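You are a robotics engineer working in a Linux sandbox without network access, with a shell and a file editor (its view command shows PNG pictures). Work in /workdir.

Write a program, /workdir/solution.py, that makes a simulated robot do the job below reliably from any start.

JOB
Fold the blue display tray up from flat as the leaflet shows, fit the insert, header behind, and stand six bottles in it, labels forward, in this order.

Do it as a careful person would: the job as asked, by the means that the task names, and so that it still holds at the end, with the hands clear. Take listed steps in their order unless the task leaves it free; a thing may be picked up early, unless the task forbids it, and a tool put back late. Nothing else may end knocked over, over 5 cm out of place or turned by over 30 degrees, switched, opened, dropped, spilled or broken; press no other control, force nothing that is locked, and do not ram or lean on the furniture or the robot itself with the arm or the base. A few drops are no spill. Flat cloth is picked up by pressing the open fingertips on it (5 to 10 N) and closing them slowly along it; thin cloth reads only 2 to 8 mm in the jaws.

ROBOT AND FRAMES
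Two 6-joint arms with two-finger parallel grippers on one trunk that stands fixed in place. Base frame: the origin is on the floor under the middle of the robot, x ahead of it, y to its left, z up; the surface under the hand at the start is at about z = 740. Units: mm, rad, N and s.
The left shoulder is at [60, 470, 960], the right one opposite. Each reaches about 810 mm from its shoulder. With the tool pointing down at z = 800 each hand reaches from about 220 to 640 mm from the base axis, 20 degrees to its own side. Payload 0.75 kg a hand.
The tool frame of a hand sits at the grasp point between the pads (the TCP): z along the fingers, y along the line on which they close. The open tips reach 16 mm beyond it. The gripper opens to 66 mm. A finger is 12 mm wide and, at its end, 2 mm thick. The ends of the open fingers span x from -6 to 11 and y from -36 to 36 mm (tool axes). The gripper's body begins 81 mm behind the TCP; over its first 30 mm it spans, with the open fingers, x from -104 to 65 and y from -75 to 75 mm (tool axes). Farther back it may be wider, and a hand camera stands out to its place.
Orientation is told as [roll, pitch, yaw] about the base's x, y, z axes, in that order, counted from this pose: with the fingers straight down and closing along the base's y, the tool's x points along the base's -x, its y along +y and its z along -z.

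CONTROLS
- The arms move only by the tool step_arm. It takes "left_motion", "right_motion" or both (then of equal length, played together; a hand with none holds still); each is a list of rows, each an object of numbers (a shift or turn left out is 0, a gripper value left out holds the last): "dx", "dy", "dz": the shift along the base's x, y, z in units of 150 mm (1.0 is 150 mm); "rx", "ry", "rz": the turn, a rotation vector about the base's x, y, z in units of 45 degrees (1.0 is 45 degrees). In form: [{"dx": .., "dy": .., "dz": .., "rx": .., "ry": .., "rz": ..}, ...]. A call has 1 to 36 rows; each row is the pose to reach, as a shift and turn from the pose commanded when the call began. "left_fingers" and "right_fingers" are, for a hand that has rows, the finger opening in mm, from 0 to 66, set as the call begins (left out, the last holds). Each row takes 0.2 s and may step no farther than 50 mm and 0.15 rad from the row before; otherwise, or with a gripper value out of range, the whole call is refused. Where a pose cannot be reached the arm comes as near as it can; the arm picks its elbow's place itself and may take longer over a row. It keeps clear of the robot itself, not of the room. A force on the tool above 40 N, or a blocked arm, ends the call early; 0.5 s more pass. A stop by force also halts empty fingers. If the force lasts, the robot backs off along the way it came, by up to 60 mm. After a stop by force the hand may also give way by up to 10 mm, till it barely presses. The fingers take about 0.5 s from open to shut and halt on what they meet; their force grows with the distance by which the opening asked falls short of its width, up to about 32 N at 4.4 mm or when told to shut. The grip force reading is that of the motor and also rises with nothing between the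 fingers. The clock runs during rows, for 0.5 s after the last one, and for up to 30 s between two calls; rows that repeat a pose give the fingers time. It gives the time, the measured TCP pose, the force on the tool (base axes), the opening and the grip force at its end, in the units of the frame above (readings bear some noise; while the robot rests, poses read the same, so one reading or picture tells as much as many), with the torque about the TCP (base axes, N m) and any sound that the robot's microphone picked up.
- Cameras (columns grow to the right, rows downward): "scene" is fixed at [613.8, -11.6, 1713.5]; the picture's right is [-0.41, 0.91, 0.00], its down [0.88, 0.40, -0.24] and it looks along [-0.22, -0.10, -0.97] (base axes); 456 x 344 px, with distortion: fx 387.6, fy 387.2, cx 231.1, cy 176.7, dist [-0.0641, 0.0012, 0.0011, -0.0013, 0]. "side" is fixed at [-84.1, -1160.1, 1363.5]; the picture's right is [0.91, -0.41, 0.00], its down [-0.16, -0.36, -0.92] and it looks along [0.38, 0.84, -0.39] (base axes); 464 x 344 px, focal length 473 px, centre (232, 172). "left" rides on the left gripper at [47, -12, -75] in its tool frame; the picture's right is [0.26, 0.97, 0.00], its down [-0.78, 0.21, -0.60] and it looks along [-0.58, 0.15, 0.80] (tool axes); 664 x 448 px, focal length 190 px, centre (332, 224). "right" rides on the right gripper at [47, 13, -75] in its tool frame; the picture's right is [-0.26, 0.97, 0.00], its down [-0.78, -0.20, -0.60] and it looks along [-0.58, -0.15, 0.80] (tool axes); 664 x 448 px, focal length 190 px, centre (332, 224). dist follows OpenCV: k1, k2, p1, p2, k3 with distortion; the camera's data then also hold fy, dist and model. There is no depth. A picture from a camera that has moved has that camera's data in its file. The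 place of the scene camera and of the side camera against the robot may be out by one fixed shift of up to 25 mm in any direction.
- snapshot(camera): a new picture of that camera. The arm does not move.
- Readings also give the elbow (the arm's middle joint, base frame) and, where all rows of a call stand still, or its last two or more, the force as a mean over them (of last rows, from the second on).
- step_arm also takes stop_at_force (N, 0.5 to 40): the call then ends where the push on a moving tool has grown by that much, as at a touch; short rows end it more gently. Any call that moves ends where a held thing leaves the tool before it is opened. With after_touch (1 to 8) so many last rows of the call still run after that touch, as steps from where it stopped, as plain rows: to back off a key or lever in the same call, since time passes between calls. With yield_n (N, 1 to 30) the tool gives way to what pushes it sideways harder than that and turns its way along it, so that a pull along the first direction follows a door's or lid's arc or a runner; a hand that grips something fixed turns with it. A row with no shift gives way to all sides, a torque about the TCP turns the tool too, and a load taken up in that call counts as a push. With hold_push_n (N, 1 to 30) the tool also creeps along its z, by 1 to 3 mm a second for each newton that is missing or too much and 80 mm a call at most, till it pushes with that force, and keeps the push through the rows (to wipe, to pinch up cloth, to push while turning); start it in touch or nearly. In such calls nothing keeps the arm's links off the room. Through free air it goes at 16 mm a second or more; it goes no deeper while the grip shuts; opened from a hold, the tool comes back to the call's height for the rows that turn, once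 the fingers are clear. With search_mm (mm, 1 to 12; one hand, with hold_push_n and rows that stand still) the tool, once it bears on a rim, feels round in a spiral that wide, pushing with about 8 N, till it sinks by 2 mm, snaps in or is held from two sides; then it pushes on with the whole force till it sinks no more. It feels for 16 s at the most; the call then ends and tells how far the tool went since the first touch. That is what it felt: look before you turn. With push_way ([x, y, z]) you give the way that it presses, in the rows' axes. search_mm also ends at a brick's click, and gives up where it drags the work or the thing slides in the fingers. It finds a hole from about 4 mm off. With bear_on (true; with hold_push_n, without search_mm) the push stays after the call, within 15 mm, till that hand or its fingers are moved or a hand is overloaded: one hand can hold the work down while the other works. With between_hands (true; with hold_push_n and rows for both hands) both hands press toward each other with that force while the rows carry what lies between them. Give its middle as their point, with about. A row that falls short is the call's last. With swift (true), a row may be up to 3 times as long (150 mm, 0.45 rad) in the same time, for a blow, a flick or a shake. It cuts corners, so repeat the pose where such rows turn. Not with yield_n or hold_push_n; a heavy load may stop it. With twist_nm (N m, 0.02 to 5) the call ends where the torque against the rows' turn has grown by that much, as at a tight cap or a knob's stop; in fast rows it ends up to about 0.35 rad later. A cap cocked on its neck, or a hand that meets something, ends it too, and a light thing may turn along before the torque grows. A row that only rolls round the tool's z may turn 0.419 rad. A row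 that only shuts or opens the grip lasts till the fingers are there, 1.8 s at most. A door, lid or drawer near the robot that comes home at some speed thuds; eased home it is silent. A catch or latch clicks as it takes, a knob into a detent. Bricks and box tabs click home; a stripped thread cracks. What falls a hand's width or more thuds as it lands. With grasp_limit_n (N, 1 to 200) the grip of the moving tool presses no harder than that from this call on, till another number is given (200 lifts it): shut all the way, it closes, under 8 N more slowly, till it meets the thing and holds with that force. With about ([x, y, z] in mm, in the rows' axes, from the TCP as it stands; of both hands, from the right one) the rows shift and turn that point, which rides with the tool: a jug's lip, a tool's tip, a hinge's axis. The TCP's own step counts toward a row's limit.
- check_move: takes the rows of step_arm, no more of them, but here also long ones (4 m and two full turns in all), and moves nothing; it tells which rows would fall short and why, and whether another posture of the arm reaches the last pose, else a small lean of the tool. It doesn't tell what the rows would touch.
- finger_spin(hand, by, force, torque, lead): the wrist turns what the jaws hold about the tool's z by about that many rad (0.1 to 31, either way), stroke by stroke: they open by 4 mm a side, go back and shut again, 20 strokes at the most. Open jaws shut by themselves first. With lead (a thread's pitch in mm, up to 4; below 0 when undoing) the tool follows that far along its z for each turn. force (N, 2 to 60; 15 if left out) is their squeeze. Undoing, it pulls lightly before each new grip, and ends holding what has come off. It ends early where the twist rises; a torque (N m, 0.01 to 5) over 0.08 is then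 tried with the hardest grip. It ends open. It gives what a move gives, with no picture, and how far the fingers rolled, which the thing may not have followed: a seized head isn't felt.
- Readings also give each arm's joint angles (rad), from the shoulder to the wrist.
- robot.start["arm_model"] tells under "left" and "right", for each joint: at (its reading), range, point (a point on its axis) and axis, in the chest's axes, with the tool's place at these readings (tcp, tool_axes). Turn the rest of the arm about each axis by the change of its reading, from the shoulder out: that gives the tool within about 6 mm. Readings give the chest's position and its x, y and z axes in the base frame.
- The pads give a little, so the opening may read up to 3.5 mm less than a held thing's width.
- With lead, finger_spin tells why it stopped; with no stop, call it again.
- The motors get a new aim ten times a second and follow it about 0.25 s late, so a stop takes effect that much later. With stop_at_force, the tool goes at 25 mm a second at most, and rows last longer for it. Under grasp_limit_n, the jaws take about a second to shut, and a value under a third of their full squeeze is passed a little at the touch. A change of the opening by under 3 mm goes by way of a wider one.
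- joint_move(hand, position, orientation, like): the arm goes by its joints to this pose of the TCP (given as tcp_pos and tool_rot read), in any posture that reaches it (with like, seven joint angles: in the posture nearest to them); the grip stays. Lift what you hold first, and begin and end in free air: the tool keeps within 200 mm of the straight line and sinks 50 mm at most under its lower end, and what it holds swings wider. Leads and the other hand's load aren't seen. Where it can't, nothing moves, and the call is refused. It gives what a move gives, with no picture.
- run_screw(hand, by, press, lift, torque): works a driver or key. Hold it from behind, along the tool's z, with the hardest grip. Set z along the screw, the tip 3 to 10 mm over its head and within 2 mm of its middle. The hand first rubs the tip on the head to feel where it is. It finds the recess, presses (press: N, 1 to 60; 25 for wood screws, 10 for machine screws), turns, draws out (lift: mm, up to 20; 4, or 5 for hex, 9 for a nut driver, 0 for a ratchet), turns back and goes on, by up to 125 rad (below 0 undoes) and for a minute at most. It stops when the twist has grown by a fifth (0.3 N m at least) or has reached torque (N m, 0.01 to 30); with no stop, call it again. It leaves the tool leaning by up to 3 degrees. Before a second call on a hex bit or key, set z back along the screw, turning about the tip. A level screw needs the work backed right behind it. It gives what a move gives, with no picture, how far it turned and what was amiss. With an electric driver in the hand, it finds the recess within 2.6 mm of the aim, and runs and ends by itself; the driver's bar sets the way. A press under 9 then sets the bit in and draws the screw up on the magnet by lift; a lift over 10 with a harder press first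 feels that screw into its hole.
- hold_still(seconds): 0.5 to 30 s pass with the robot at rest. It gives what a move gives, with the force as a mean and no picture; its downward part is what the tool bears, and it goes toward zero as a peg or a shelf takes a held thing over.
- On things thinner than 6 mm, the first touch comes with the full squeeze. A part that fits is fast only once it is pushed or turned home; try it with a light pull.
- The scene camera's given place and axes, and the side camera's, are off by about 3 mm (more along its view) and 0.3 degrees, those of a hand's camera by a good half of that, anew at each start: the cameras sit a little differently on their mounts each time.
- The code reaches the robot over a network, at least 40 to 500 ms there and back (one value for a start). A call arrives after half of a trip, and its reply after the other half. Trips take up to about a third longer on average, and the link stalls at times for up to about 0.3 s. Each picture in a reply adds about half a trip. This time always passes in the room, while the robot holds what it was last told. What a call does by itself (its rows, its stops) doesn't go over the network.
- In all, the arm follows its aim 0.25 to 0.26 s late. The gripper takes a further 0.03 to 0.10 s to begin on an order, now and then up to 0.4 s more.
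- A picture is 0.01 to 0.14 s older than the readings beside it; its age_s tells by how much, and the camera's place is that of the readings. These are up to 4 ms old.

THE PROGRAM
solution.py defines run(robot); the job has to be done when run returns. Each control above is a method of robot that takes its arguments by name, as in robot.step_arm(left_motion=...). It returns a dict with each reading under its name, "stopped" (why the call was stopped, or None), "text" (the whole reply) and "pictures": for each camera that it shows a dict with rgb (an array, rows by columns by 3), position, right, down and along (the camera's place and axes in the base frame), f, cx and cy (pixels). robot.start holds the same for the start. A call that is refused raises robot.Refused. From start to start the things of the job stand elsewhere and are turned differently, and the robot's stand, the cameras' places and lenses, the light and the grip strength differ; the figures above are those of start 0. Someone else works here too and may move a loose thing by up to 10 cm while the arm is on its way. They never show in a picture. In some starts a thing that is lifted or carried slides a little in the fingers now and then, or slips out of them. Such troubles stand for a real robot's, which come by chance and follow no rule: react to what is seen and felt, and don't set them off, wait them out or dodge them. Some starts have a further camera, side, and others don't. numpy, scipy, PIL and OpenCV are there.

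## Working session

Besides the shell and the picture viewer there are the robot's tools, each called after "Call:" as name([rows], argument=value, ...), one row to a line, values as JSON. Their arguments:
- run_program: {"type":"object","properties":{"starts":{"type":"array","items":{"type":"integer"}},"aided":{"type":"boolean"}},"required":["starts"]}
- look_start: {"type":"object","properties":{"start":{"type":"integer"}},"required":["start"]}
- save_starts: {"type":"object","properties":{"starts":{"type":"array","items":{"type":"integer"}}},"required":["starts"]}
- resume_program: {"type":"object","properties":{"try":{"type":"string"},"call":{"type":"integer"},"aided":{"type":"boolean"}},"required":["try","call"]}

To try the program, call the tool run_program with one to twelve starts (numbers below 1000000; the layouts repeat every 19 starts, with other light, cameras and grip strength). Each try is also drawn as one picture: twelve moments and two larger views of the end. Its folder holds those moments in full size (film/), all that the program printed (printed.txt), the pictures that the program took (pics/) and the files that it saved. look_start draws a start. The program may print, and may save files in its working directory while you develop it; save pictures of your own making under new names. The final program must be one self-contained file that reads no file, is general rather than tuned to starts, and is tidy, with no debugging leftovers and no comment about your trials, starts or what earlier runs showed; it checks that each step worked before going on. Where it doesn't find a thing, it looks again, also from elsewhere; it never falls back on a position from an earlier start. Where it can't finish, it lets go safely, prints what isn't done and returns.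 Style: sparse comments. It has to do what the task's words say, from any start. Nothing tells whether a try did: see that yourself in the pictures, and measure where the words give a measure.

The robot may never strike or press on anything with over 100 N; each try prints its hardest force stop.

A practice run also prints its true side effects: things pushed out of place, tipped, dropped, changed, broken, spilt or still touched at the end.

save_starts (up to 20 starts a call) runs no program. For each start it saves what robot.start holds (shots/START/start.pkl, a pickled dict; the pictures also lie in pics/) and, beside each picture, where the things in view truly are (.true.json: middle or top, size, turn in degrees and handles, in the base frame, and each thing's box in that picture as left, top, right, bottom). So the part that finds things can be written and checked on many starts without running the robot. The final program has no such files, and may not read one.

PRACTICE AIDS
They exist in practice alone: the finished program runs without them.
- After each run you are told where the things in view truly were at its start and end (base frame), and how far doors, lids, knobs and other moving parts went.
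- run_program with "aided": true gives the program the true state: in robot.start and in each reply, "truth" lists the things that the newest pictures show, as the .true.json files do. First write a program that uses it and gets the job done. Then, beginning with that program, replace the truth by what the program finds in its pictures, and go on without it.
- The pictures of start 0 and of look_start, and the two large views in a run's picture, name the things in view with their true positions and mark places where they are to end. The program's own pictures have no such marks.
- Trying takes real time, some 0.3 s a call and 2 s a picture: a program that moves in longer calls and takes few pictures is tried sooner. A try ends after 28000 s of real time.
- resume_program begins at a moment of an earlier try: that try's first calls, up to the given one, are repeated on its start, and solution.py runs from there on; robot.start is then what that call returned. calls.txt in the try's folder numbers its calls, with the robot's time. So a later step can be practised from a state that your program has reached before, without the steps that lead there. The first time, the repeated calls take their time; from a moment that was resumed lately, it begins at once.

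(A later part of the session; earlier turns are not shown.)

```bash
cd /workdir && wc src/*.py && cat sol && cat brief | head -30 && cat o | head -20 && cat summ.py | head -40
```

```text
   134    612   3942 src/a_base.py
   148    995   6931 src/b_cam.py
   169   1069   7884 src/c_hand.py
   171   1143   8124 src/d2_model.py
   182   1392   9198 src/d3_things.py
    74    578   3845 src/d_tray.py
    84    401   3680 src/e_rig.py
   521   2871  25596 src/f_fold.py
   387   2503  20222 src/g_bottles.py
   129    711   6143 src/h_insert.py
   187    751   8113 src/i_job.py
  2186  13026 103678 total
#!/bin/bash
printf "exec(open('/workdir/dev/devlib.py').read())\ndef run(robot): dev_run(robot,lambda r:play(r,$1))\n" > /workdir/solution.py
#!/bin/bash
cd /workdir; n=${1:-$(ls runs | tail -1 | cut -c1-3)}
for d in runs/${n}_*; do echo "== $d $(grep '## step' $d/out.txt | tail -1)"; grep -E "FAIL|GAVE|Error|^[a-z].*: |!!" $d/out.txt | grep -v "heard: click, click" | cut -c1-${W:-170} | head -${N:-8}; done
#!/bin/bash
for d in $(ls -d /workdir/runs/$(ls /workdir/runs | tail -1 | cut -c1-3)_*); do echo "== $d"; cut -c1-${W:-200} $d/out.txt; done
import json,pickle,glob
for s in range(19):
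    st=pickle.load(open(f'shots/{s}/start.pkl','rb'))
    th={}
    bott=set()
    for f in glob.glob(f'shots/{s}/pics/*.true.json'):
        for t in json.load(open(f))['things']:
            if t['name']=='syrup bottle': bott.add((tuple(t['centre']),t['yaw'],tuple(t['size'])))
            else: th[t['name']]=t
    print(s,list(st['pictures']),st['left_tcp_pos'],st['right_tcp_pos'], st['chest position'])
    for n in ['blue display tray','white display insert']:
        t=th.get(n); print('   ',n,t and (t['centre'],t['size'],t['yaw'],t['foot_top_z']))
    print('   ',[(b[0][:2],b[1]) for b in sorted(bott)], {b[2] for b in bott})
    print('   ',[n for n in th if 'display' not in n], len(th))
    p=st['pictures']['scene']; print('   ',p['position'],p['along'],p['f'],p['rgb'].shape, st['pictures']['left']['f'], st['pictures']['left']['rgb'].shape)
```

```bash
cd /workdir && cat dev/devlib.py && ls runs/073_start434/pics | wc -l && ls runs/073_start434/film && grep -n "def \|^class " src/*.py | cut -c1-150
```

```text
import pickle,glob,sys,os,contextlib,traceback,time,json
exec(''.join(open(f).read() for f in sorted(glob.glob('/workdir/src/*.py'))))
np.set_printoptions(suppress=True,precision=1,linewidth=170)
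ROBOT=[None];BASE=[0]
class Rec:
    def __init__(s,robot):
        s.robot=robot;s.start=robot.start;s.Refused=robot.Refused;s.log=[('start',{},robot.start,None)];s.last=robot.start;s.known={}
    def __getattr__(s,name):
        f=getattr(s.robot,name)
        def g(**kw):
            r=f(**kw); s.log.append((name,kw,r,None));s.last=r
            if name!='snapshot':
                ex=[l for l in r['text'].split('\n') if l and not l.startswith(('left_','right_','time','chest','left joints','right joints','stops so far'))]
                if ex or r['stopped']: print('   !!',ncall(),(r['stopped'] or '')[:80],[e[:130] for e in ex if not e.startswith('stopped')])
            return r
        return g
    def save(s): pickle.dump([None]*BASE[0]+s.log,open('log.pkl','wb'))
def ncall(): return BASE[0]+len(ROBOT[0].log)-1
def truth(r,name): return [t for t in r.get('truth',[]) if t['name']==name]
def brief(r):
    t=truth(r,'blue display tray')
    return ' '.join('%s=%.0f'%(''.join(w[0] for w in t['name'].split()[3:]),t['now']) for t in r.get('truth',[]) if abs(t.get('now',0))>1.5)+(' @%d,%d,%d %d t%s'%(*t[0]['centre'],t[0]['yaw'],t[0]['tilt']) if t else '')
def log(*a):
    if ROBOT[0] is None: return print(*a)
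    r=ROBOT[0];print(ncall(),*a,*(['|',brief(r.last)[:110]] if a[0] in('see','find') else []))
def tell(s): return '%.1f %.1f %.1f '%(s['x'],s['y'],np.degrees(s['yaw']))+' '.join('%s=%.1f'%(''.join(w[0] for w in k.split()),np.degrees(s[k])) for k in CREASES if abs(s[k])>.02)
class Pk(pickle.Pickler):
    def persistent_id(s,o):
        if o is ROBOT[0] and o is not None: return 'robot'
        if isinstance(o,type) and globals().get(o.__name__) is o and o.__module__==Hand.__module__: return o.__name__
class Up(pickle.Unpickler):
    def persistent_load(s,n): return ROBOT[0] if n=='robot' else globals()[n]
def keep(job,k):
    for v,_,_ in job.sightings: v.rgb=v.soft=v.free=None
    Pk(open(f'state_{k}.pkl','wb')).dump((job,ncall()));print('## step',k,'call',ncall(),'cpu %d'%time.process_time())
def rundir(run): return f'/workdir/runs/{run}' if run and os.path.isdir(f'/workdir/runs/{run}') else sorted(glob.glob(f'/workdir/runs/{run}*'))[-1]
def restore(run,k):
    job,BASE[0]=Up(open(f'{rundir(run)}/state_{k}.pkl','rb')).load();return job
def dev_run(robot,main):
    robot=ROBOT[0]=Rec(robot)
    try:
        with contextlib.redirect_stdout(open('out.txt','w',buffering=1)):
            try: main(robot)
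            except Exception: print(''.join(l for l in traceback.format_exc().splitlines(True) if not l.startswith('    '))[-700:])
    finally: robot.save()
def getlog(run): return pickle.load(open(rundir(run)+'/log.pkl','rb'))
def save_sheet(ims,cols=2,scale=1):
    sys.path.insert(0,'/workdir/dev');from util import montage;montage(ims,cols,'/workdir/pics/sheet.png',scale)
def sheet(run,ids=None,cam=None,scale=1,cols=3,crop=None):
    ims=[]
    for i,e in enumerate(getlog(run)):
        if e and e[0]=='snapshot' and (ids is None or i in ids) and (cam is None or e[1]['camera']==cam):
            im=np.array(e[2]['pictures'][e[1]['camera']]['rgb'])
            if crop: im=im[crop[1]:crop[3],crop[0]:crop[2]].copy()
            cv2.putText(im,str(i),(3,16),0,.55,(255,0,0),2);ims.append(im)
    save_sheet(ims,cols,scale)
def load_view(L,i,rig):
    n,kw,r,_=L[i];cam=kw['camera'];pic=r['pictures'][cam]
    if cam in('scene','side'): return View(pic)
    h=getattr(rig,cam);h.read([x[2] for x in L[:i] if x and "left_joint angles" in x[2]][-1]);v=View(pic,*h.camera(h.q,h.cal));v.free=finger_mask(v,h.mount,h.width);v.hand=h;v.q=h.q;return v
def overlay(v,polys,weight=None):
    im=v.rgb.copy()
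    if weight is not None: im[weight<.5]//=2
    m=(draw(v,polys,1)>.5).astype(np.uint8);im[(m-cv2.erode(m,np.ones((3,3),np.uint8)))>0]=(255,0,0);return im
def shot(k):
    s=pickle.load(open(f'/workdir/shots/{k}/start.pkl','rb'));T={}
    for f in glob.glob(f'/workdir/shots/{k}/pics/*.true.json'):
        for t in json.load(open(f))['things']: T[t['name'],tuple(t['centre'])]=t
    return s,list(T.values())
def hand_boxes(w):
    B=[((-24,-77,-100),(24,77,-77)),((-120,-26,-142),(-40,26,-97)),((25,-25,-93),(66,25,-72)),((-42,-35,-200),(35,35,-100))]
    for s in (1,-1):
        for z0,z1,x0,x1,t in ((4,16,-4,11,7),(-10,4,-10,14,13),(-30,-10,-17,18,21),(-77,-30,-27,28,26)):
            y=sorted((s*w/2,s*(w/2+t)));B.append(((x0,y[0],z0),(x1,y[1],z1)))
    return np.array(B,float)
def hands_gap(a,wa,b,wb):
    g=np.stack(np.meshgrid(*[np.linspace(0,1,5)]*3),-1).reshape(-1,3);best=1e9
    for (p,R),w,(p2,R2),w2 in ((a,wa,b,wb),(b,wb,a,wa)):
        B=hand_boxes(w);P=(B[:,None,0]+(B[:,None,1]-B[:,None,0])*g).reshape(-1,3);P=(P@R.T+p-p2)@R2;C=hand_boxes(w2)
        best=min(best,np.linalg.norm(np.maximum(np.maximum(C[:,None,0]-P,P-C[:,None,1]),0),axis=-1).min())
    return best
def play(robot,run=None,first=0,last=99,at=None,prep=None):
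    job=restore(run,first) if run else Job(robot)
    if run:
        for k,v in vars(Bottles(job.rig)).items(): vars(job.bottles).setdefault(k,v)
    if at:
        BASE[0]=at
        for h in job.rig.hands: h.read(robot.start);h.resync()
        if prep: exec(prep)
        _sb(job)
    for k,(name,step) in enumerate(job.steps()):
        if first<=k<=last:
            if not job.attempt(name,step): return print('GAVE UP',name)
            keep(job,k+1)

_sb=Job.stand_back
def sb(s):
    print('   FAIL at',ncall(),[(f.name,f.lineno) for f in traceback.extract_tb(sys.exc_info()[2])][1:]);_sb(s)
Job.stand_back=sb

def calls(run,a,b,state=None,side=None):
    L=getlog(run);rig=restore(run,state or 1).rig
    for i in range(a,b+1):
        name,kw,r,_=L[i]
        if name!='step_arm': print(i,name,kw);continue
        sd='left' if 'left_motion' in kw else 'right';h=getattr(rig,sd);h.read(r);p,R=h.pose()
        print(i,sd[0],len(kw[sd+'_motion']),kw.get(sd+'_fingers'),kw.get('grasp_limit_n'),h.point()-UP*TABLE,'w%.1f g%.0f'%(h.width,h.grip),h.force,brief(r)[-60:],(r['stopped'] or '')[:40],r.get('heard') or '')
212
00_0s.png
01_53s.png
02_89s.png
03_141s.png
04_210s.png
05_334s.png
06_474s.png
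07_652s.png
08_803s.png
09_909s.png
10_1033s.png
11_1213s.png
src/a_base.py:19:class Failed(Exception):
src/a_base.py:23:class Slipped(Failed):
src/a_base.py:27:def rx(a):
src/a_base.py:32:def ry(a):
src/a_base.py:37:def rz(a):
src/a_base.py:42:def expm(v):
src/a_base.py:46:def logm(R):
src/a_base.py:50:def vec(*v):
src/a_base.py:54:def unit(v):
src/a_base.py:58:def wrap(a):
src/a_base.py:62:def heading(R):
src/a_base.py:66:def jacobian(f, x, steps):
src/a_base.py:80:def chain(side, q):
src/a_base.py:88:def forward(side, q):
src/a_base.py:93:def inverse(side, p, R, near=None):
src/a_base.py:109:def in_range(q, margin=0.0):
src/a_base.py:113:def gravity(side, q):
src/a_base.py:128:def actual(side, q, cal):
src/b_cam.py:5:def nominal_mount(side):
src/b_cam.py:12:def ramp(v, low, high):
src/b_cam.py:16:def grid(xs, ys, step, z):
src/b_cam.py:21:def circle(radius, count, z=0.0):
src/b_cam.py:26:class View:
src/b_cam.py:29:    def __init__(self, pic, p=None, R=None):
src/b_cam.py:39:    def project(self, X, p=None, R=None):
src/b_cam.py:47:    def sample(self, image, u, order=1):
src/b_cam.py:53:    def at(self, image, X):
src/b_cam.py:59:    def crop(self, X, margin):
src/b_cam.py:69:    def table(self):
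src/b_cam.py:76:    def blueness(self):
src/b_cam.py:79:    def warmth(self):
src/b_cam.py:82:    def greenness(self):
src/b_cam.py:87:def peak(score, strength):
src/b_cam.py:95:def robust_fit(residual, x, steps, prior_sd, scale, sd=1.0, rounds=4):
src/b_cam.py:105:def fit_mount(pic, side, width):
src/b_cam.py:118:    def seen(x, X):
src/b_cam.py:136:def finger_mask(view, mount, width):
src/c_hand.py:12:def pieces(a, b, step, turn):
src/c_hand.py:16:def between(a, b, n):
src/c_hand.py:21:class Hand:
src/c_hand.py:24:    def __init__(self, robot, side):
src/c_hand.py:36:    def read(self, reply):
src/c_hand.py:44:    def pose(self):
src/c_hand.py:47:    def aim(self):
src/c_hand.py:50:    def point(self, offset=TIP):
src/c_hand.py:54:    def joints(self, p, R, near=None):
src/c_hand.py:62:    def room(self, *poses):
src/c_hand.py:68:    def plan(self, poses, step=30.0, turn=0.12):
src/c_hand.py:79:    def route(self, p, R, clear=0.0, load=()):
src/c_hand.py:83:        def raised(p, R):
src/c_hand.py:96:    def torques(self, q):
src/c_hand.py:98:        def work(q):
src/c_hand.py:103:    def bear(self, force=(0, 0, 0), contact=None):
src/c_hand.py:108:    def lead(self, q):
src/c_hand.py:121:    def rows(self, commands):
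src/c_hand.py:126:    def learn(self, focus=TIP):
src/c_hand.py:134:    def resync(self, command=None):
src/c_hand.py:139:    def lag(self):
src/c_hand.py:144:    def bearing(self, p):
src/c_hand.py:148:    def glide(self, first, last, pivot):
src/c_hand.py:161:    def look(self):
src/c_hand.py:167:    def camera(self, q, cal):
src/d2_model.py:12:def tray_panels():
src/d2_model.py:35:class Frame:
src/d2_model.py:38:    def __init__(self, x, y, yaw):
src/d2_model.py:41:    def at(self, *point):
src/d2_model.py:44:    def local(self, p):
src/d2_model.py:48:def frame(state):
src/d2_model.py:52:def flat_tray(x, y, yaw):
src/d2_model.py:56:def tray_faces(state, eye):
src/d2_model.py:79:def draw(view, polygons, scale):
src/d2_model.py:97:def shrink(image, scale):
src/d2_model.py:103:def disc(radius):
src/d2_model.py:107:def blue_card(view):
src/d2_model.py:123:class Match:
src/d2_model.py:126:    def __init__(self, views, shown, faces):
src/d2_model.py:131:    def residual(self, state, scale):
src/d2_model.py:137:    def cost(self, state, scale):
src/d2_model.py:141:    def scan(self, state, name, values, scale=0.5):
src/d2_model.py:144:    def refine(self, state, names, scales=(0.125, 0.25, 0.5, 1), rounds=5):
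src/d2_model.py:149:            def moved(d):
src/d2_model.py:167:    def misfit(self, state):
src/d3_things.py:11:def standing(x, y, floor=0.0):
src/d3_things.py:15:def middle(bottle):
src/d3_things.py:19:def axes(bottle):
src/d3_things.py:23:def tipped(bottle, by):
src/d3_things.py:29:def bottle_faces(bottle, eye):
src/d3_things.py:37:def glass(view):
src/d3_things.py:41:def bottle_score(view, X, axis):
src/d3_things.py:48:    def on(image, *spots):
src/d3_things.py:60:def spot_bottles(view, xs=(200, 700), ys=(-250, 580), floor=0.0, lying=False):
src/d3_things.py:73:def fit_bottle(view, bottle, names=("x", "y")):
src/d3_things.py:85:def label_heading(view, bottle):
src/d3_things.py:108:def spot_insert(view, xs=(220, 760), ys=(-760, -100), floor=0.0):
src/d3_things.py:113:    def plane(image, z):
src/d3_things.py:116:    def mean(image, kernel):
src/d3_things.py:144:def fit_insert(view, pose, slack=(20, 20, 0.01, 1e-4, 1e-4, 0.2), reaches=(7, 4, 2.5, 2), holes=range(6)):
src/d3_things.py:150:    def seen(x, P):
src/d3_things.py:173:def refit_insert(view, pose, **options):
src/d3_things.py:180:def header_shown(view, pose):
src/d_tray.py:10:def blank_outline(step=4.0):
src/d_tray.py:21:def blue_edges(view, X, N, T, reach, p=None, R=None):
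src/d_tray.py:35:def sight_blank(view, pose, reaches=(30, 20, 12, 8, 5, 4, 3, 3)):
src/d_tray.py:54:def calibrate(hands, sightings, poses):
src/d_tray.py:60:    def residual(x):
src/e_rig.py:5:def tool(yaw=0.0, lean=0.0, toward=None):
src/e_rig.py:11:def tool_yaw(R):
src/e_rig.py:15:def above(pose, height):
src/e_rig.py:19:class Rig:
src/e_rig.py:20:    def __init__(self, robot):
src/e_rig.py:25:    def move(self, hand, *poses, fingers=None, step=30.0, turn=0.11, rest=1, learn=False, **options):
src/e_rig.py:52:    def travel(self, hand, p, R, clear=0.0, load=(), **options):
src/e_rig.py:55:    def place(self, hand, p, R, focus=TIP):
src/e_rig.py:63:    def home(self, hand):
src/e_rig.py:66:    def aside(self, hand):
src/e_rig.py:69:    def gaze(self, hand, target, distance, yaw=None, lean=0.0, toward=0.0, clear=140.0):
src/e_rig.py:83:    def scene(self):
src/f_fold.py:12:def end_creases(e, angles):
src/f_fold.py:16:class Across:
src/f_fold.py:19:    def __init__(self, hand, origin, out, R):
src/f_fold.py:24:    def corner(self, finger, width):
src/f_fold.py:28:    def pose(self, finger, u, z, roll, width):
src/f_fold.py:32:    def tip(self, finger):
src/f_fold.py:37:def spot_tray(view, tray):
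src/f_fold.py:49:class Folder:
src/f_fold.py:50:    def __init__(self, rig):
src/f_fold.py:54:    def find(self, hand=None):
src/f_fold.py:66:    def overlook(self, hand, x=130, y=0, z=140):
src/f_fold.py:75:    def fit(self, view, ranges):
src/f_fold.py:98:    def see(self, hand, ranges, **spot):
src/f_fold.py:108:    def touch_down(self, hand, points, force, twist=0.0, lean=0.2):
src/f_fold.py:110:        def reaching(p):
src/f_fold.py:123:    def pin(self, hand, x, force):
src/f_fold.py:128:    def lift_off(self, hand):
src/f_fold.py:133:    def slide(self, hand, poses, force):
src/f_fold.py:143:    def drag(self, station):
src/f_fold.py:153:    def turn(self):
src/f_fold.py:166:    def away(self, station):
src/f_fold.py:169:    def settled(self, station, slack):
src/f_fold.py:178:    def ease(self, hand, up):
src/f_fold.py:185:    def pinch_up(self, s, flat):
src/f_fold.py:192:        def at(a, roll, width, z=1.8):
src/f_fold.py:195:        def land(a, roll, force, finger):
src/f_fold.py:204:        def catch(a):
src/f_fold.py:225:        def rolled(r):
src/f_fold.py:236:    def at_wall(self, hand, s, x, pitch):
src/f_fold.py:241:    def wall_grip(self, s, roll):
src/f_fold.py:245:    def push_wall(self, s):
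src/f_fold.py:250:        def under(angle, roll, out=0):
src/f_fold.py:265:    def take_wall(self, s):
src/f_fold.py:272:    def bend_wall(self, s):
src/f_fold.py:288:    def move_to(self, station):
src/f_fold.py:291:    def raise_wall(self, s):
src/f_fold.py:307:    def holding(self, hand, up=0.0):
src/f_fold.py:314:    def hold(self, hand, station):
src/f_fold.py:328:    def draw_to(self, hand, station):
src/f_fold.py:335:    def press(self, hand, force):
src/f_fold.py:339:    def let_go(self, hand):
src/f_fold.py:346:    def bend_ear(self, hand, s):
src/f_fold.py:352:        def at(angle, up=0):
src/f_fold.py:368:    def fold_ears(self, hand):
src/f_fold.py:381:    def at_end(self, hand):
src/f_fold.py:386:    def brush(self, hand, *poses, **options):
src/f_fold.py:395:    def close_end(self, hand, holder):
src/f_fold.py:399:        def inner(u, z, width):
src/f_fold.py:419:    def squeeze_end(self, a):
src/f_fold.py:423:        def at(z, width):
src/f_fold.py:440:    def is_shut(self, hand):
src/f_fold.py:443:    def press_top(self, hand):
src/f_fold.py:457:    def lock_end(self, hand):
src/f_fold.py:477:    def print_in_front(self, hand):
src/f_fold.py:489:    def swing(self, hand, turn):
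src/f_fold.py:507:    def face_front(self):
src/g_bottles.py:12:def apart(a, b):
src/g_bottles.py:16:def off_line(p, a, b):
src/g_bottles.py:21:def hand_gap(pose, width, points):
src/g_bottles.py:30:def hinders(p, way):
src/g_bottles.py:35:class Grip:
src/g_bottles.py:38:    def __init__(self, lean, offset=None):
src/g_bottles.py:43:    def pose(self, p, yaw, tilted=np.eye(3)):
src/g_bottles.py:48:class Bottles:
src/g_bottles.py:49:    def __init__(self, rig):
src/g_bottles.py:54:    def confirmed(self, view, near=None, reach=130):
src/g_bottles.py:59:    def in_tray(self, p):
src/g_bottles.py:62:    def filled(self):
src/g_bottles.py:65:    def gap(self, pose, width, *left_out):
src/g_bottles.py:75:    def lying(self, view, **limits):
src/g_bottles.py:86:    def search(self):
src/g_bottles.py:107:    def survey(self):
src/g_bottles.py:118:    def misses(self, k):
src/g_bottles.py:122:    def first(self, cost, among=None):
src/g_bottles.py:126:    def vantage(self, k, grip, yaw):
src/g_bottles.py:129:    def hover(self, k, grip, yaw):
src/g_bottles.py:142:    def grasp(self, grip, pose):
src/g_bottles.py:153:    def pick(self, k, grip, yaw):
src/g_bottles.py:158:    def check_grip(self):
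src/g_bottles.py:177:    def carry(self, goal, yaws, height):
src/g_bottles.py:188:    def bring(self, goal, yaws):
src/g_bottles.py:196:    def blocked(self, a, b):
src/g_bottles.py:200:    def release(self, pose):
src/g_bottles.py:205:    def set_down(self, near=None, way=()):
src/g_bottles.py:227:    def easy_grip(self, k):
src/g_bottles.py:237:    def park(self, k, near=None, way=()):
src/g_bottles.py:243:    def clear_away(self):
src/g_bottles.py:249:    def lying_grip(self, bottle):
src/g_bottles.py:264:    def stand_up(self, bottle):
src/g_bottles.py:268:        def look_again(view):
src/g_bottles.py:294:    def pick_by_label(self, k):
src/g_bottles.py:298:        def room(yaw):
src/g_bottles.py:312:    def door(self, y):
src/g_bottles.py:316:    def fetch(self, y):
src/g_bottles.py:332:    def seat(self, off, dx=0.0, dy=0.0):
src/g_bottles.py:337:    def take_aim(self, off):
src/g_bottles.py:350:    def stand_in(self):
src/g_bottles.py:372:    def tick_off(self, view):
src/g_bottles.py:381:    def put_back(self):
src/h_insert.py:8:def level(x, y, yaw, floor=0.0):
src/h_insert.py:12:class Insert:
src/h_insert.py:13:    def __init__(self, rig):
src/h_insert.py:17:    def find(self, hand, places, floor=0.0, holes=range(6)):
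src/h_insert.py:34:    def holding(self, pose, grip=None):
src/h_insert.py:38:    def best_grip(self, goal):
src/h_insert.py:50:    def pick(self, grip):
src/h_insert.py:69:    def check_grip(self):
src/h_insert.py:79:    def carry(self, goal, height):
src/h_insert.py:85:    def release(self, goal):
src/h_insert.py:94:    def set_aside(self):
src/h_insert.py:103:    def fit(self, goal):
src/h_insert.py:125:    def put_back(self):
src/i_job.py:5:class Job:
src/i_job.py:6:    def __init__(self, robot):
src/i_job.py:11:    def sight(self, hand, distance, clear, *turns):
src/i_job.py:34:    def new_blank(self):
src/i_job.py:37:    def learn_arms(self):
src/i_job.py:49:    def clear_bottles(self):
src/i_job.py:53:    def find_insert(self):
src/i_job.py:62:    def clear_insert(self):
src/i_job.py:68:    def square_blank(self):
src/i_job.py:84:    def right_ears(self):
src/i_job.py:91:    def end(self, hand, holder, station, sweep_station=None):
src/i_job.py:105:    def fit_insert(self):
src/i_job.py:124:    def add_bottle(self):
src/i_job.py:135:    def stand_back(self):
src/i_job.py:155:    def attempt(self, name, step):
src/i_job.py:165:    def steps(self):
src/i_job.py:182:def run(robot):
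```

```bash
cd /workdir && cat src/f_fold.py
```

```text
# ---------------------------------------------------------------- folding

PLACE, SQUARE = ["x", "y", "yaw"], -np.pi / 2
WALL_STATIONS = {1: (380.0, -85.0), -1: (420.0, -95.0)}
BEND_STATION, EAR_STATION, LAST_STATION = (380.0, -80.0), (380.0, -30.0), (350.0, 35.0)
TOE, OVERBEND = vec(9.2, 0, 16.15), rad(56)
FLAT, SPRUNG, SHUT = (0, 0, 0), (50, 55, 60), (90, 90, 90)


def end_creases(e, angles):
    return {f"{ENDS[e]} {name}": rad(a) for name, a in zip(("outer", "top", "inner"), angles)}


class Across:
    """A hand set with its fingers closing across a crease; u runs outward from the crease."""

    def __init__(self, hand, origin, out, R):
        self.hand, self.origin, self.out, self.R = hand, origin, out, R
        self.axis = np.cross(out, UP)
        self.inward, self.low = -np.sign(R[:, 1] @ out), np.sign(1e-6 - R[2, 0])

    def corner(self, finger, width):
        """The lowest corner of the inner (1) or outer (-1) finger's pad."""
        return vec(4 + 5.1 * self.low, finger * self.inward * width / 2, 16.15)

    def pose(self, finger, u, z, roll, width):
        R = expm(self.axis * roll) @ self.R
        return self.origin + self.out * u + UP * z - R @ self.corner(finger, width), R

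    def tip(self, finger):
        d = self.hand.point(self.corner(finger, self.hand.width)) - self.origin
        return vec(d @ self.out, d[2])


def spot_tray(view, tray):
    """The tray as far as it is folded, moved to where the view shows blue card, and the misfit."""
    match = Match([view], blue_card, tray_faces)
    X = grid((180, 760), (-560, 420), 6, TABLE)
    share = cv2.GaussianBlur(view.at(match.shown[0][0], X), (0, 0), 9)
    x, y, _ = X[np.unravel_index(share.argmax(), share.shape)]
    tries = [dict(tray, x=x + d * np.cos(yaw), y=y + d * np.sin(yaw), yaw=yaw) for yaw in np.arange(-3.0, 0, 0.2) for d in (-60, 0, 60)]
    tries = [match.refine(s, PLACE, (0.25, 0.5), 8) for s in sorted(tries, key=lambda s: match.cost(s, 0.25))[:3]]
    tray = match.refine(min(tries, key=match.misfit), PLACE, (1,))
    return dict(tray, yaw=tray["yaw"] % np.pi - np.pi), match.misfit(tray)


class Folder:
    def __init__(self, rig):
        self.rig, self.tray = rig, flat_tray(0.0, 0.0, 0.0)
        self.held, self.closing, self.locked = None, None, []

    def find(self, hand=None):
        """Finds the tray anew from high up."""
        tray, _ = spot_tray(self.rig.scene(), self.tray)
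        for x, y in ((tray["x"], tray["y"]), (420, -130), (420, 30), (420, -290)):
            looker = hand or self.rig.hands[int(y < 0)]
            tray, misfit = spot_tray(self.rig.gaze(looker, vec(x, y, TABLE), 340), self.tray)
            log("find", tell(tray), "%.4f" % misfit)
            if misfit < 0.12:
                self.tray = tray
                return
        raise Failed("the tray was not found")

    def overlook(self, hand, x=130, y=0, z=140):
        place = frame(self.tray)
        head = place.yaw + np.pi * (hand.sign > 0)
        pose = place.at(x * hand.sign, y, z), tool(head, 0.2, head)
        if hand.room(pose) < 0.03:
            return self.rig.gaze(hand, place.origin, 250)
        self.rig.travel(hand, *pose, 120, fingers=66, grasp_limit_n=200, rest=2)
        return hand.look()

    def fit(self, view, ranges):
        """Fits the tray's place and these creases, each searched over a range of degrees; tells whether that worked."""
        match, fits = Match([view], blue_card, tray_faces), []
        ends = [end_creases(self.closing, angles) for angles in (SHUT, SPRUNG, FLAT)] if self.closing else [{}]
        for (dx, dy, spin), end in itertools.product(((0, 0, 0), (0, 40, 0), (0, -40, 0), (40, 0, 0.2), (-40, 0, -0.2)), ends):
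            s = dict(self.tray, x=self.tray["x"] + dx, y=self.tray["y"] + dy, yaw=self.tray["yaw"] + spin, **end)
            free = PLACE + [name for name in end if end[name] < 1.5]
            s = match.refine(s, PLACE, (0.125, 0.25), 8)
            free += [name for name in ranges if name not in free]
            for _ in range(2):
                for name, (low, high) in ranges.items():
                    s = match.scan(s, name, rad(np.arange(low, high + 1, 2.5)))
                s = match.refine(s, free, (0.25, 0.5) if end else (0.5,))
            s = match.refine(s, free, (1,))
            fits.append((match.misfit(s), s))
            if fits[-1][0] < 0.006:
                break
        misfit, s = min(fits, key=lambda fit: fit[0])
        log("see", tell(s), "%.4f" % misfit)
        if misfit < 0.015:
            self.tray = s
        return misfit < 0.015

    def see(self, hand, ranges, **spot):
        if self.fit(self.overlook(hand, **spot), ranges):
            return
        if self.held is None:
            self.find()
        loose = {name: (0, 120) for name in CREASES if not name.startswith(tuple(self.locked))}
        view = self.overlook(hand, **spot)
        if not (self.fit(view, ranges) or self.fit(view, loose)):
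            raise Failed("the tray does not look as expected")

    def touch_down(self, hand, points, force, twist=0.0, lean=0.2):
        """Presses the closed fingertips on the first point; gives poses for all points, leaning as the reach needs."""
        def reaching(p):
            out, leans = hand.bearing(p), sorted(np.arange(0.2, 0.81, 0.1), key=lambda other: abs(other - lean))
            poses = [(p - R @ TOE, R) for R in (tool(out + twist, other, out) for other in leans)]
            return max(poses, key=lambda pose: min(hand.room(pose, above(pose, 70)), 0.08))

        poses = [reaching(p) for p in points]
        self.rig.travel(hand, *above(poses[0], 70), 130, fingers=0, grasp_limit_n=200)
        self.rig.move(hand, above(poses[0], 8), learn=True)
        self.rig.move(hand, poses[0], rest=0)
        hand.bear((0, 0, -force), TOE)
        self.rig.move(hand, poses[0], rest=0)
        return poses

    def pin(self, hand, x, force):
        """Holds the tray's floor down, with the hand's bulk turned away from the other hand."""
        self.rig.aside(self.rig.hands[hand.sign < 0])
        self.touch_down(hand, [frame(self.tray).at(x * hand.sign, 0, CARD)], force, -1.5 * hand.sign, 0.49)

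    def lift_off(self, hand):
        hand.bear()
        self.rig.move(hand, above(hand.aim(), 70), above(hand.aim(), 125))
        self.rig.aside(hand)

    def slide(self, hand, poses, force):
        """Slides the pressing fingertips along the poses, against friction, and makes up for their lag."""
        for p, R in poses:
            hand.bear(force * (0.6 * unit((p + R @ TOE - hand.point(TOE)) * (1, 1, 0)) - UP))
            self.rig.move(hand, (p, R), step=10, rest=0)
        self.rig.move(hand, (p + (p - hand.pose()[0]) * (1, 1, 0), R), step=10)
        log("slid", hand.pose()[0] - p, hand.force)
        hand.bear()
        self.rig.move(hand, (vec(*hand.pose()[0][:2], p[2]), R), rest=0)

    def drag(self, station):
        """Slides the tray over the table with the fingertips on its floor."""
        start = frame(self.tray).origin
        hand = self.rig.hands[int(start[1] < 0)]
        points = [vec(*p[:2], TABLE + CARD) for p in (start, station)]
        self.rig.aside(self.rig.hands[hand.sign < 0])
        self.slide(hand, self.touch_down(hand, points, 12)[1:], 12)
        self.rig.move(hand, above(hand.aim(), 70))
        self.tray.update(zip("xy", station))

    def turn(self):
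        """Turns the tray square: one hand pins its floor, the other draws the far end flap round by its edge."""
        rig, place = self.rig, frame(self.tray)
        spin = SQUARE - place.yaw
        hand, pin = rig.hands if spin > 0 else rig.hands[::-1]
        pivot, start = place.at(25 * pin.sign, 0, 0), place.at(170 * hand.sign, 66, 0)
        points = [pivot + rz(a) @ (start - pivot) for a in np.linspace(0, spin + 0.045 * np.sign(spin), 2 + int(abs(spin) / 0.25))]
        self.pin(pin, 25, 8)
        self.slide(hand, self.touch_down(hand, points, 6)[1:], 6)
        self.lift_off(hand)
        self.lift_off(pin)
        self.tray.update(zip("xy", pivot + rz(spin) @ (place.origin - pivot)), yaw=SQUARE)

    def away(self, station):
        return apart(frame(self.tray).origin, vec(*station, 0))

    def settled(self, station, slack):
        """Whether the tray lies square at a station; if not, it is moved nearer to that."""
        away, askew = self.away(station), 200 * abs(self.tray["yaw"] - SQUARE)
        if askew > slack and away < 45:
            self.turn()
        elif max(away, askew) > slack:
            self.drag(station)
        return max(away, askew) <= slack

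    def ease(self, hand, up):
        """Takes the push off, then opens and rises."""
        hand.bear()
        p, R = hand.aim()
        self.rig.move(hand, (p + UP * 3, R), rest=0)
        self.rig.move(hand, (p + UP * 5, R), (p + (UP - 0.4 * R[:, 2]) * up, R), fingers=66, grasp_limit_n=200)

    def pinch_up(self, s, flat):
        """Starts a wall's fold: one finger stands behind the crease, the other pinches the edge and rolls up.

        A quite flat wall is first raised a little by the other hand, so that its edge meets the pad."""
        rig, behind = self.rig, 15
        span = behind + WALL_HEIGHT

        def at(a, roll, width, z=1.8):
            return a.pose(1, -behind, z + 2.4 * max(np.sin(roll), 0), roll, width)

        def land(a, roll, force, finger):
            p, R = at(a, roll, 66)
            rig.travel(a.hand, p - R[:, 2] * 70, R, 60, fingers=66, grasp_limit_n=200)
            rig.move(a.hand, at(a, roll, 66, 15), learn=True)
            rig.place(a.hand, *at(a, roll, 66, 5))
            rig.move(a.hand, at(a, roll, 66), rest=0)
            a.hand.bear((0, 0, -force), a.corner(finger, 66))
            rig.move(a.hand, at(a, roll, 66), rest=0)

        def catch(a):
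            land(a, -0.036, 5, -1)
            rig.move(a.hand, at(a, -0.036, span), fingers=span - 7, grasp_limit_n=9, rest=4)
            width = max(a.hand.width, span - 3)
            a.hand.bear((0, 0, -15), a.corner(1, width))
            rig.move(a.hand, at(a, -0.026, width), fingers=span - 10)
            rig.move(a.hand, at(a, 0.04, width), turn=0.04, rest=0)
            log("caught", a.tip(-1), a.hand.width)

        hand, lifter = rig.right, self.at_wall(rig.right, s, 72, 0.25)
        helpers = [self.at_wall(rig.left, s, 76, pitch) for pitch in (0.35, 0.45, 0.55, 0.65)]
        helper = max(helpers, key=lambda a: min(rig.left.room(at(a, 0, 66), at(a, 0, 66, 15)), 0.03))
        land(lifter, 0, 19, 1)
        if flat:
            catch(helper)
        rig.move(hand, at(lifter, 0, span), fingers=span - 10, grasp_limit_n=10, rest=4)
        log("pinched", lifter.tip(-1), hand.width)
        if flat:
            self.ease(helper.hand, 40)
        width = hand.width

        def rolled(r):
            return at(lifter, r, width - span + behind * np.cos(r) + np.sqrt(WALL_HEIGHT ** 2 - (behind * np.sin(r)) ** 2))

        top = max((0.62, 0.55, 0.48, 0.41), key=lambda r: min(hand.room(rolled(r)), 0))
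        rig.move(hand, *map(rolled, np.linspace(0.1, top, 6)), fingers=width - 16, rest=5)
        log("rolled", top, lifter.tip(-1), hand.width)
        rig.move(hand, *map(rolled, np.linspace(top, 0.3, 4)[1:]), fingers=min(hand.width + 2, 66), rest=0)
        self.ease(hand, 50)
        if flat:
            rig.move(rig.left, (frame(self.tray).at(-210, 0, 140), rig.left.aim()[1]))

    def at_wall(self, hand, s, x, pitch):
        place = frame(self.tray)
        return Across(hand, place.at(x * hand.sign, WALL * s, 0), place.R[:, 1] * s,
                      expm(place.R[:, 1] * pitch * hand.sign) @ tool(place.yaw + np.pi))

    def wall_grip(self, s, roll):
        """The pose in which the right hand holds a wall that leans inward by roll."""
        return self.at_wall(self.rig.right, s, 75, 0.2).pose(0, -34 * np.sin(roll), 0.8 + 34 * np.cos(roll), roll, 0)

    def push_wall(self, s):
        """Pins the floor, pushes the wall up with one finger under its edge, and grips it."""
        rig, hand, angle = self.rig, self.rig.right, self.tray[SIDES[s]]
        a = self.at_wall(hand, s, 75, 0.2)

        def under(angle, roll, out=0):
            u, z = WALL_HEIGHT * np.cos(angle), 0.8 + WALL_HEIGHT * np.sin(angle)
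            below = min(13, z - 2)
            return a.pose(-1, u + below * np.tan(roll) + out, z - below, roll, 26)

        roll = max((-0.45, -0.35, -0.25), key=lambda r: min(hand.room(above(under(angle, r, 11), 45)), 0.03))
        self.pin(rig.left, 35, 12)
        rig.travel(hand, *above(under(angle, roll, 11), 45), 45, fingers=26, grasp_limit_n=200)
        rig.move(hand, above(under(angle, roll, 11), 6), learn=True)
        rig.place(hand, *under(angle, roll, 11))
        rig.move(hand, *[under(t, roll, -2) for t in np.linspace(angle, np.pi / 2 + roll, 7)], step=6)
        log("pushed", roll, a.tip(-1), brief(rig.robot.last)[-50:])
        rig.move(hand, self.wall_grip(s, roll), fingers=0, grasp_limit_n=20, rest=5)
        self.lift_off(rig.left)

    def take_wall(self, s):
        rig, hand = self.rig, self.rig.right
        p, R = self.wall_grip(s, max(self.tray[SIDES[s]] - np.pi / 2, -0.45))
        rig.travel(hand, p - R[:, 2] * 45, R, 60, fingers=40, grasp_limit_n=200)
        rig.move(hand, (p, R))
        rig.move(hand, (p, R), fingers=0, grasp_limit_n=25, rest=4)

    def bend_wall(self, s):
        """Bends the gripped wall well past upright, since it springs back, and slides the tray on."""
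        rig, hand = self.rig, self.rig.right
        rig.move(hand, self.wall_grip(s, 0), turn=0.09, grasp_limit_n=200, fingers=0, rest=0)
        self.move_to(BEND_STATION)
        rig.move(hand, self.wall_grip(s, 0), step=12, turn=0.05, rest=0)
        rig.move(hand, *[self.wall_grip(s, r) for r in np.linspace(0, OVERBEND, 6)[1:]], turn=0.09)
        rig.robot.hold_still(seconds=10)
        log("bent", hand.width, brief(rig.robot.last)[-50:])
        rig.move(hand, *[self.wall_grip(s, r) for r in np.linspace(OVERBEND, 0, 4)[1:]])
        self.tray[SIDES[s]] = rad(85)
        self.move_to(WALL_STATIONS[-1])
        rig.move(hand, self.wall_grip(s, 0), step=12, turn=0.05)
        rig.move(hand, self.wall_grip(s, 0), fingers=40, rest=0)
        rig.move(hand, above(self.wall_grip(s, 0), 50))

    def move_to(self, station):
        self.tray.update(x=station[0], y=station[1], yaw=SQUARE)

    def raise_wall(self, s):
        name = SIDES[s]
        for _ in range(14):
            self.see(self.rig.right, {name: (0, 110)}, y=-30 * s)
            angle = np.degrees(self.tray[name])
            if 78 < angle < 94:
                return
            if not self.settled(WALL_STATIONS[s], 25):
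                continue
            if angle < 8:
                self.pinch_up(s, angle < 5)
            else:
                (self.push_wall if angle < 50 else self.take_wall)(s)
                self.bend_wall(s)
        raise Failed(f"the {name} wall does not stand")

    def holding(self, hand, up=0.0):
        """The pose in which a hand holds the front wall."""
        place, head = frame(self.held), np.pi * (hand.sign > 0)
        lean = place.R @ rx(np.pi / 2 - self.held["front"])
        R = lean @ tool(head, 0.6, head)
        return place.at(42 * hand.sign, -WALL, 0.8) + lean[:, 2] * (26 + up) - R @ TIP, R

    def hold(self, hand, station):
        """Takes the tray by its front wall and slides it to a station."""
        rig = self.rig
        self.see(hand, {name: (70, 100) for name in SIDES.values()})
        if not self.settled(station, 160):
            raise Failed("the tray had moved")
        self.held = dict(self.tray)
        rig.travel(hand, *self.holding(hand, 55), 70, fingers=30, grasp_limit_n=200)
        rig.move(hand, self.holding(hand), learn=True)
        rig.move(hand, self.holding(hand), fingers=0, grasp_limit_n=20, rest=4)
        rig.move(hand, self.holding(hand), fingers=0, grasp_limit_n=200, rest=0)
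        log("hold", hand.width)
        self.draw_to(hand, station)

    def draw_to(self, hand, station):
        for state in (self.held, self.tray):
            state.update(x=station[0], y=station[1], yaw=SQUARE, front=rad(88))
        hand.bear()
        self.rig.move(hand, self.holding(hand), step=12, turn=0.05)
        self.press(hand, 5)

    def press(self, hand, force):
        hand.bear((0, 0, -force), TIP)
        self.rig.move(hand, self.holding(hand), rest=0)

    def let_go(self, hand):
        hand.bear()
        self.rig.move(hand, self.holding(hand, 1), rest=0)
        self.rig.move(hand, self.holding(hand, 1), fingers=24, grasp_limit_n=200, rest=0)
        self.rig.move(hand, self.holding(hand, 60), above(self.holding(hand, 60), 50))
        self.held = None

    def bend_ear(self, hand, s):
        """Pinches the ear from above and turns it about its crease."""
        rig, place, e = self.rig, frame(self.tray), hand.sign
        name = f"{ENDS[e]} {SIDES[s]} ear"
        lean = place.R @ rx(s * (min(self.tray[SIDES[s]], rad(87)) - np.pi / 2))

        def at(angle, up=0):
            spin = -e * s * angle
            R = lean @ tool(spin + np.pi * (e * s > 0))
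            return place.at(EAR * e, WALL * s, 0.8) + lean @ (rz(spin) @ vec(36 * e, 0, 0) + UP * (24 + up)) - R @ TIP, R

        start, goal = self.tray[name], np.pi / 2 + OVERBEND
        rig.travel(hand, *at(start, 50), 70, fingers=30, grasp_limit_n=200)
        rig.move(hand, at(start), learn=True)
        rig.move(hand, at(start), fingers=0, grasp_limit_n=20, rest=4)
        rig.move(hand, *map(at, np.linspace(start, goal, 12)[1:]))
        rig.robot.hold_still(seconds=8)
        log("ear", hand.width, np.degrees(logm(hand.pose()[1] @ hand.aim()[1].T)), hand.point() - hand.aim()[0] - hand.aim()[1] @ TIP)
        rig.move(hand, *map(at, np.linspace(goal, rad(85), 6)[1:]))
        rig.move(hand, at(rad(85)), at(rad(85), 50), fingers=24, grasp_limit_n=200)
        self.tray[name] = rad(85)

    def fold_ears(self, hand):
        names = {s: f"{ENDS[hand.sign]} {SIDES[s]} ear" for s in SIDES}
        for _ in range(4):
            self.see(hand, {"back": (70, 100), **dict.fromkeys(names.values(), (0, 120))}, x=110)
            if self.tray[f"{ENDS[hand.sign]} outer"] > 0.5:
                self.tray.update(dict.fromkeys(names.values(), rad(85)))
            open_ears = [s for s in SIDES if self.tray[names[s]] < rad(66)]
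            if not open_ears:
                return
            for s in open_ears:
                self.bend_ear(hand, s)
        raise Failed("an ear does not stay folded")

    def at_end(self, hand):
        place = frame(self.tray)
        out = place.R[:, 0] * hand.sign
        return Across(hand, place.at(0, -4, 0), out, expm(out * 0.1 * hand.sign) @ tool(place.yaw + np.pi / 2))

    def brush(self, hand, *poses, **options):
        """A move in which the card may spring out of the fingers."""
        for _ in range(3):
            with contextlib.suppress(Slipped):
                return self.rig.move(hand, *poses, **options)
            if self.held:
                self.press(self.rig.hands[hand.sign < 0], 9)
            poses = poses[-1:]

    def close_end(self, hand, holder):
        """Sweeps the end flap up and over the ears with one finger, while the other finger backs it."""
        rig, a, self.closing = self.rig, self.at_end(hand), hand.sign

        def inner(u, z, width):
            return a.pose(1, u, z, -0.75, width)

        rig.travel(hand, *inner(205, 60, 0), 70, fingers=0, grasp_limit_n=200)
        rig.move(hand, inner(205, 12, 0), learn=True)
        rig.place(hand, *inner(203, 4, 0))
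        holder.bear()
        p, R = self.holding(holder, 10)
        rig.move(holder, (p, expm(a.axis * 0.05) @ R))
        rig.move(hand, inner(180, 4, 0), step=10, rest=0)
        rig.move(hand, inner(176, 14, 0), rest=0)
        self.press(holder, 9)
        rig.move(hand, inner(168, 32, 0), inner(154, 50, 0), step=10, rest=0)
        self.brush(hand, inner(132, 66, 50), fingers=50)
        self.brush(hand, inner(110, 75, 50), inner(88, 77, 50), step=10)
        self.brush(hand, inner(70, 72, 50), a.pose(-1, 94, 28, -0.75, 50), step=10)
        for z, width, lean in ((27, 42, 0.5), (24, 36, 0.2)):
            self.brush(hand, a.pose(-1, 92.5, z, -lean, width), fingers=width, turn=0.07)
        self.squeeze_end(a)

    def squeeze_end(self, a):
        """Shuts the fingers on the end wall, which brings the tabs over their slots, and strokes it down."""
        hand = a.hand

        def at(z, width):
            return a.pose(-1, 92, z, 0, width)

        self.brush(hand, at(18, 26), fingers=26, turn=0.07)
        self.brush(hand, at(7, 20), fingers=20)
        self.brush(hand, at(7, 7), fingers=0, grasp_limit_n=200, rest=4)
        log("squeezed", a.tip(-1), hand.width)
        self.brush(hand, at(7, 7), fingers=0, grasp_limit_n=8, rest=4)
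        for force in (9, 16):
            hand.bear((0, 0, -force), TIP)
            self.brush(hand, at(5, 7), rest=2)
            log("stroked", a.tip(-1), hand.force, brief(self.rig.robot.last)[:60])
        hand.bear()
        self.brush(hand, at(5, 7), fingers=14, grasp_limit_n=200)
        self.brush(hand, at(6, 7), at(62, 7), fingers=24)
        self.tray.update(end_creases(hand.sign, SHUT))

    def is_shut(self, hand):
        return all(self.tray[name] > angle for name, angle in end_creases(hand.sign, (80, 70, 70)).items())

    def press_top(self, hand):
        """Presses on the end wall's top, one fingertip over each tab."""
        rig, place = self.rig, frame(self.tray)
        R = tool(place.yaw + np.pi * (hand.sign > 0))
        pose = place.at(88 * hand.sign, 0, 48.9) - R @ TIP, R
        rig.move(hand, above(pose, 25), above(pose, 8), fingers=60, learn=True)
        rig.place(hand, *above(pose, 4))
        for force in (6, 10, 14):
            hand.bear((0, 0, -force), TIP)
            rig.move(hand, pose, rest=2)
        log("top", "%.1f" % hand.lag(), hand.force, brief(rig.robot.last)[:60])
        hand.bear()
        rig.move(hand, above(pose, 8), above(pose, 60))

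    def lock_end(self, hand):
        """Works the end wall home till both its tabs have clicked."""
        rig = self.rig
        for again in range(6):
            self.see(hand, {})
            if not self.is_shut(hand):
                raise Failed(f"the {ENDS[hand.sign]} end sprang open")
            if rig.clicks >= 2 * len(self.locked) + 2:
                self.locked.append(ENDS[hand.sign])
                self.closing = None
                return
            if again % 2:
                a = self.at_end(hand)
                rig.travel(hand, *a.pose(-1, 97, 62, 0, 40), 60, fingers=40, grasp_limit_n=200)
                rig.move(hand, a.pose(-1, 96, 28, 0, 40))
                self.squeeze_end(a)
            else:
                self.press_top(hand)
        raise Failed(f"the {ENDS[hand.sign]} tabs did not click")

    def print_in_front(self, hand):
        """Whether the outside of the near wall bears the pale print that marks the tray's front."""
        place, R = frame(self.tray), tool(0, 0.3)
        self.rig.travel(hand, place.at(0, -WALL - 90, 150) - R @ hand.mount[0], R, 70, fingers=66, rest=2)
        view = hand.look()
        face = np.array([place.at(x, -WALL - CARD, z) for x in range(-70, 71) for z in range(9, 39)])
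        blue = view.at(view.blueness(), face)[view.at(view.free, face) > 0]
        if len(blue) < len(face) / 2 or np.percentile(blue, 75) < 0.22:
            raise Failed("the near wall was not seen")
        log("print", len(blue) / len(face), np.percentile(blue, (2, 10, 25, 50, 75)) * 100, "%.3f" % np.mean(blue < 0.6 * np.percentile(blue, 75)), "|", brief(self.rig.robot.last)[-30:])
        return np.mean(blue < 0.6 * np.percentile(blue, 75)) > 0.15

    def swing(self, hand, turn):
        """Lifts the folded tray by a long wall and sets it square at the last station, turned round by that much more."""
        rig, place, ways = self.rig, frame(self.tray), []
        goal = Frame(*LAST_STATION, SQUARE + turn)
        for s, flip in itertools.product(SIDES, (0, np.pi)):
            first, last = ((at.at(0, WALL * s, 26) - tool(at.yaw + flip) @ TIP, tool(at.yaw + flip)) for at in (place, goal))
            ways.append((*hand.glide(above(first, 8), above(last, 8), (place.origin - first[0]) @ first[1]), first, last))
        _, poses, first, last = max(ways, key=lambda way: way[0])
        rig.travel(hand, *above(first, 50), 70, fingers=30, grasp_limit_n=200)
        rig.move(hand, first, learn=True)
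        rig.move(hand, first, fingers=0, grasp_limit_n=20, rest=4)
        log("swing", "%.2f" % _, hand.width)
        rig.move(hand, *poses, step=12, turn=0.08, fingers=0, grasp_limit_n=200)
        log("swung", hand.width, brief(rig.robot.last))
        rig.move(hand, last)
        rig.move(hand, last, above(last, 55), fingers=24)
        self.move_to(LAST_STATION)

    def face_front(self):
        """Brings the folded tray square to the last station, with its printed wall toward the robot."""
        hand = self.rig.left
        for _ in range(6):
            self.rig.aside(self.rig.right)
            self.see(hand, {})
            if self.away(LAST_STATION) > 45:
                self.drag(LAST_STATION)
            elif abs(self.tray["yaw"] - SQUARE) > 0.12:
                self.swing(hand, 0)
            elif self.print_in_front(hand):
                return
            else:
                self.swing(hand, np.pi)
        raise Failed("the tray's printed wall is not in front")
```

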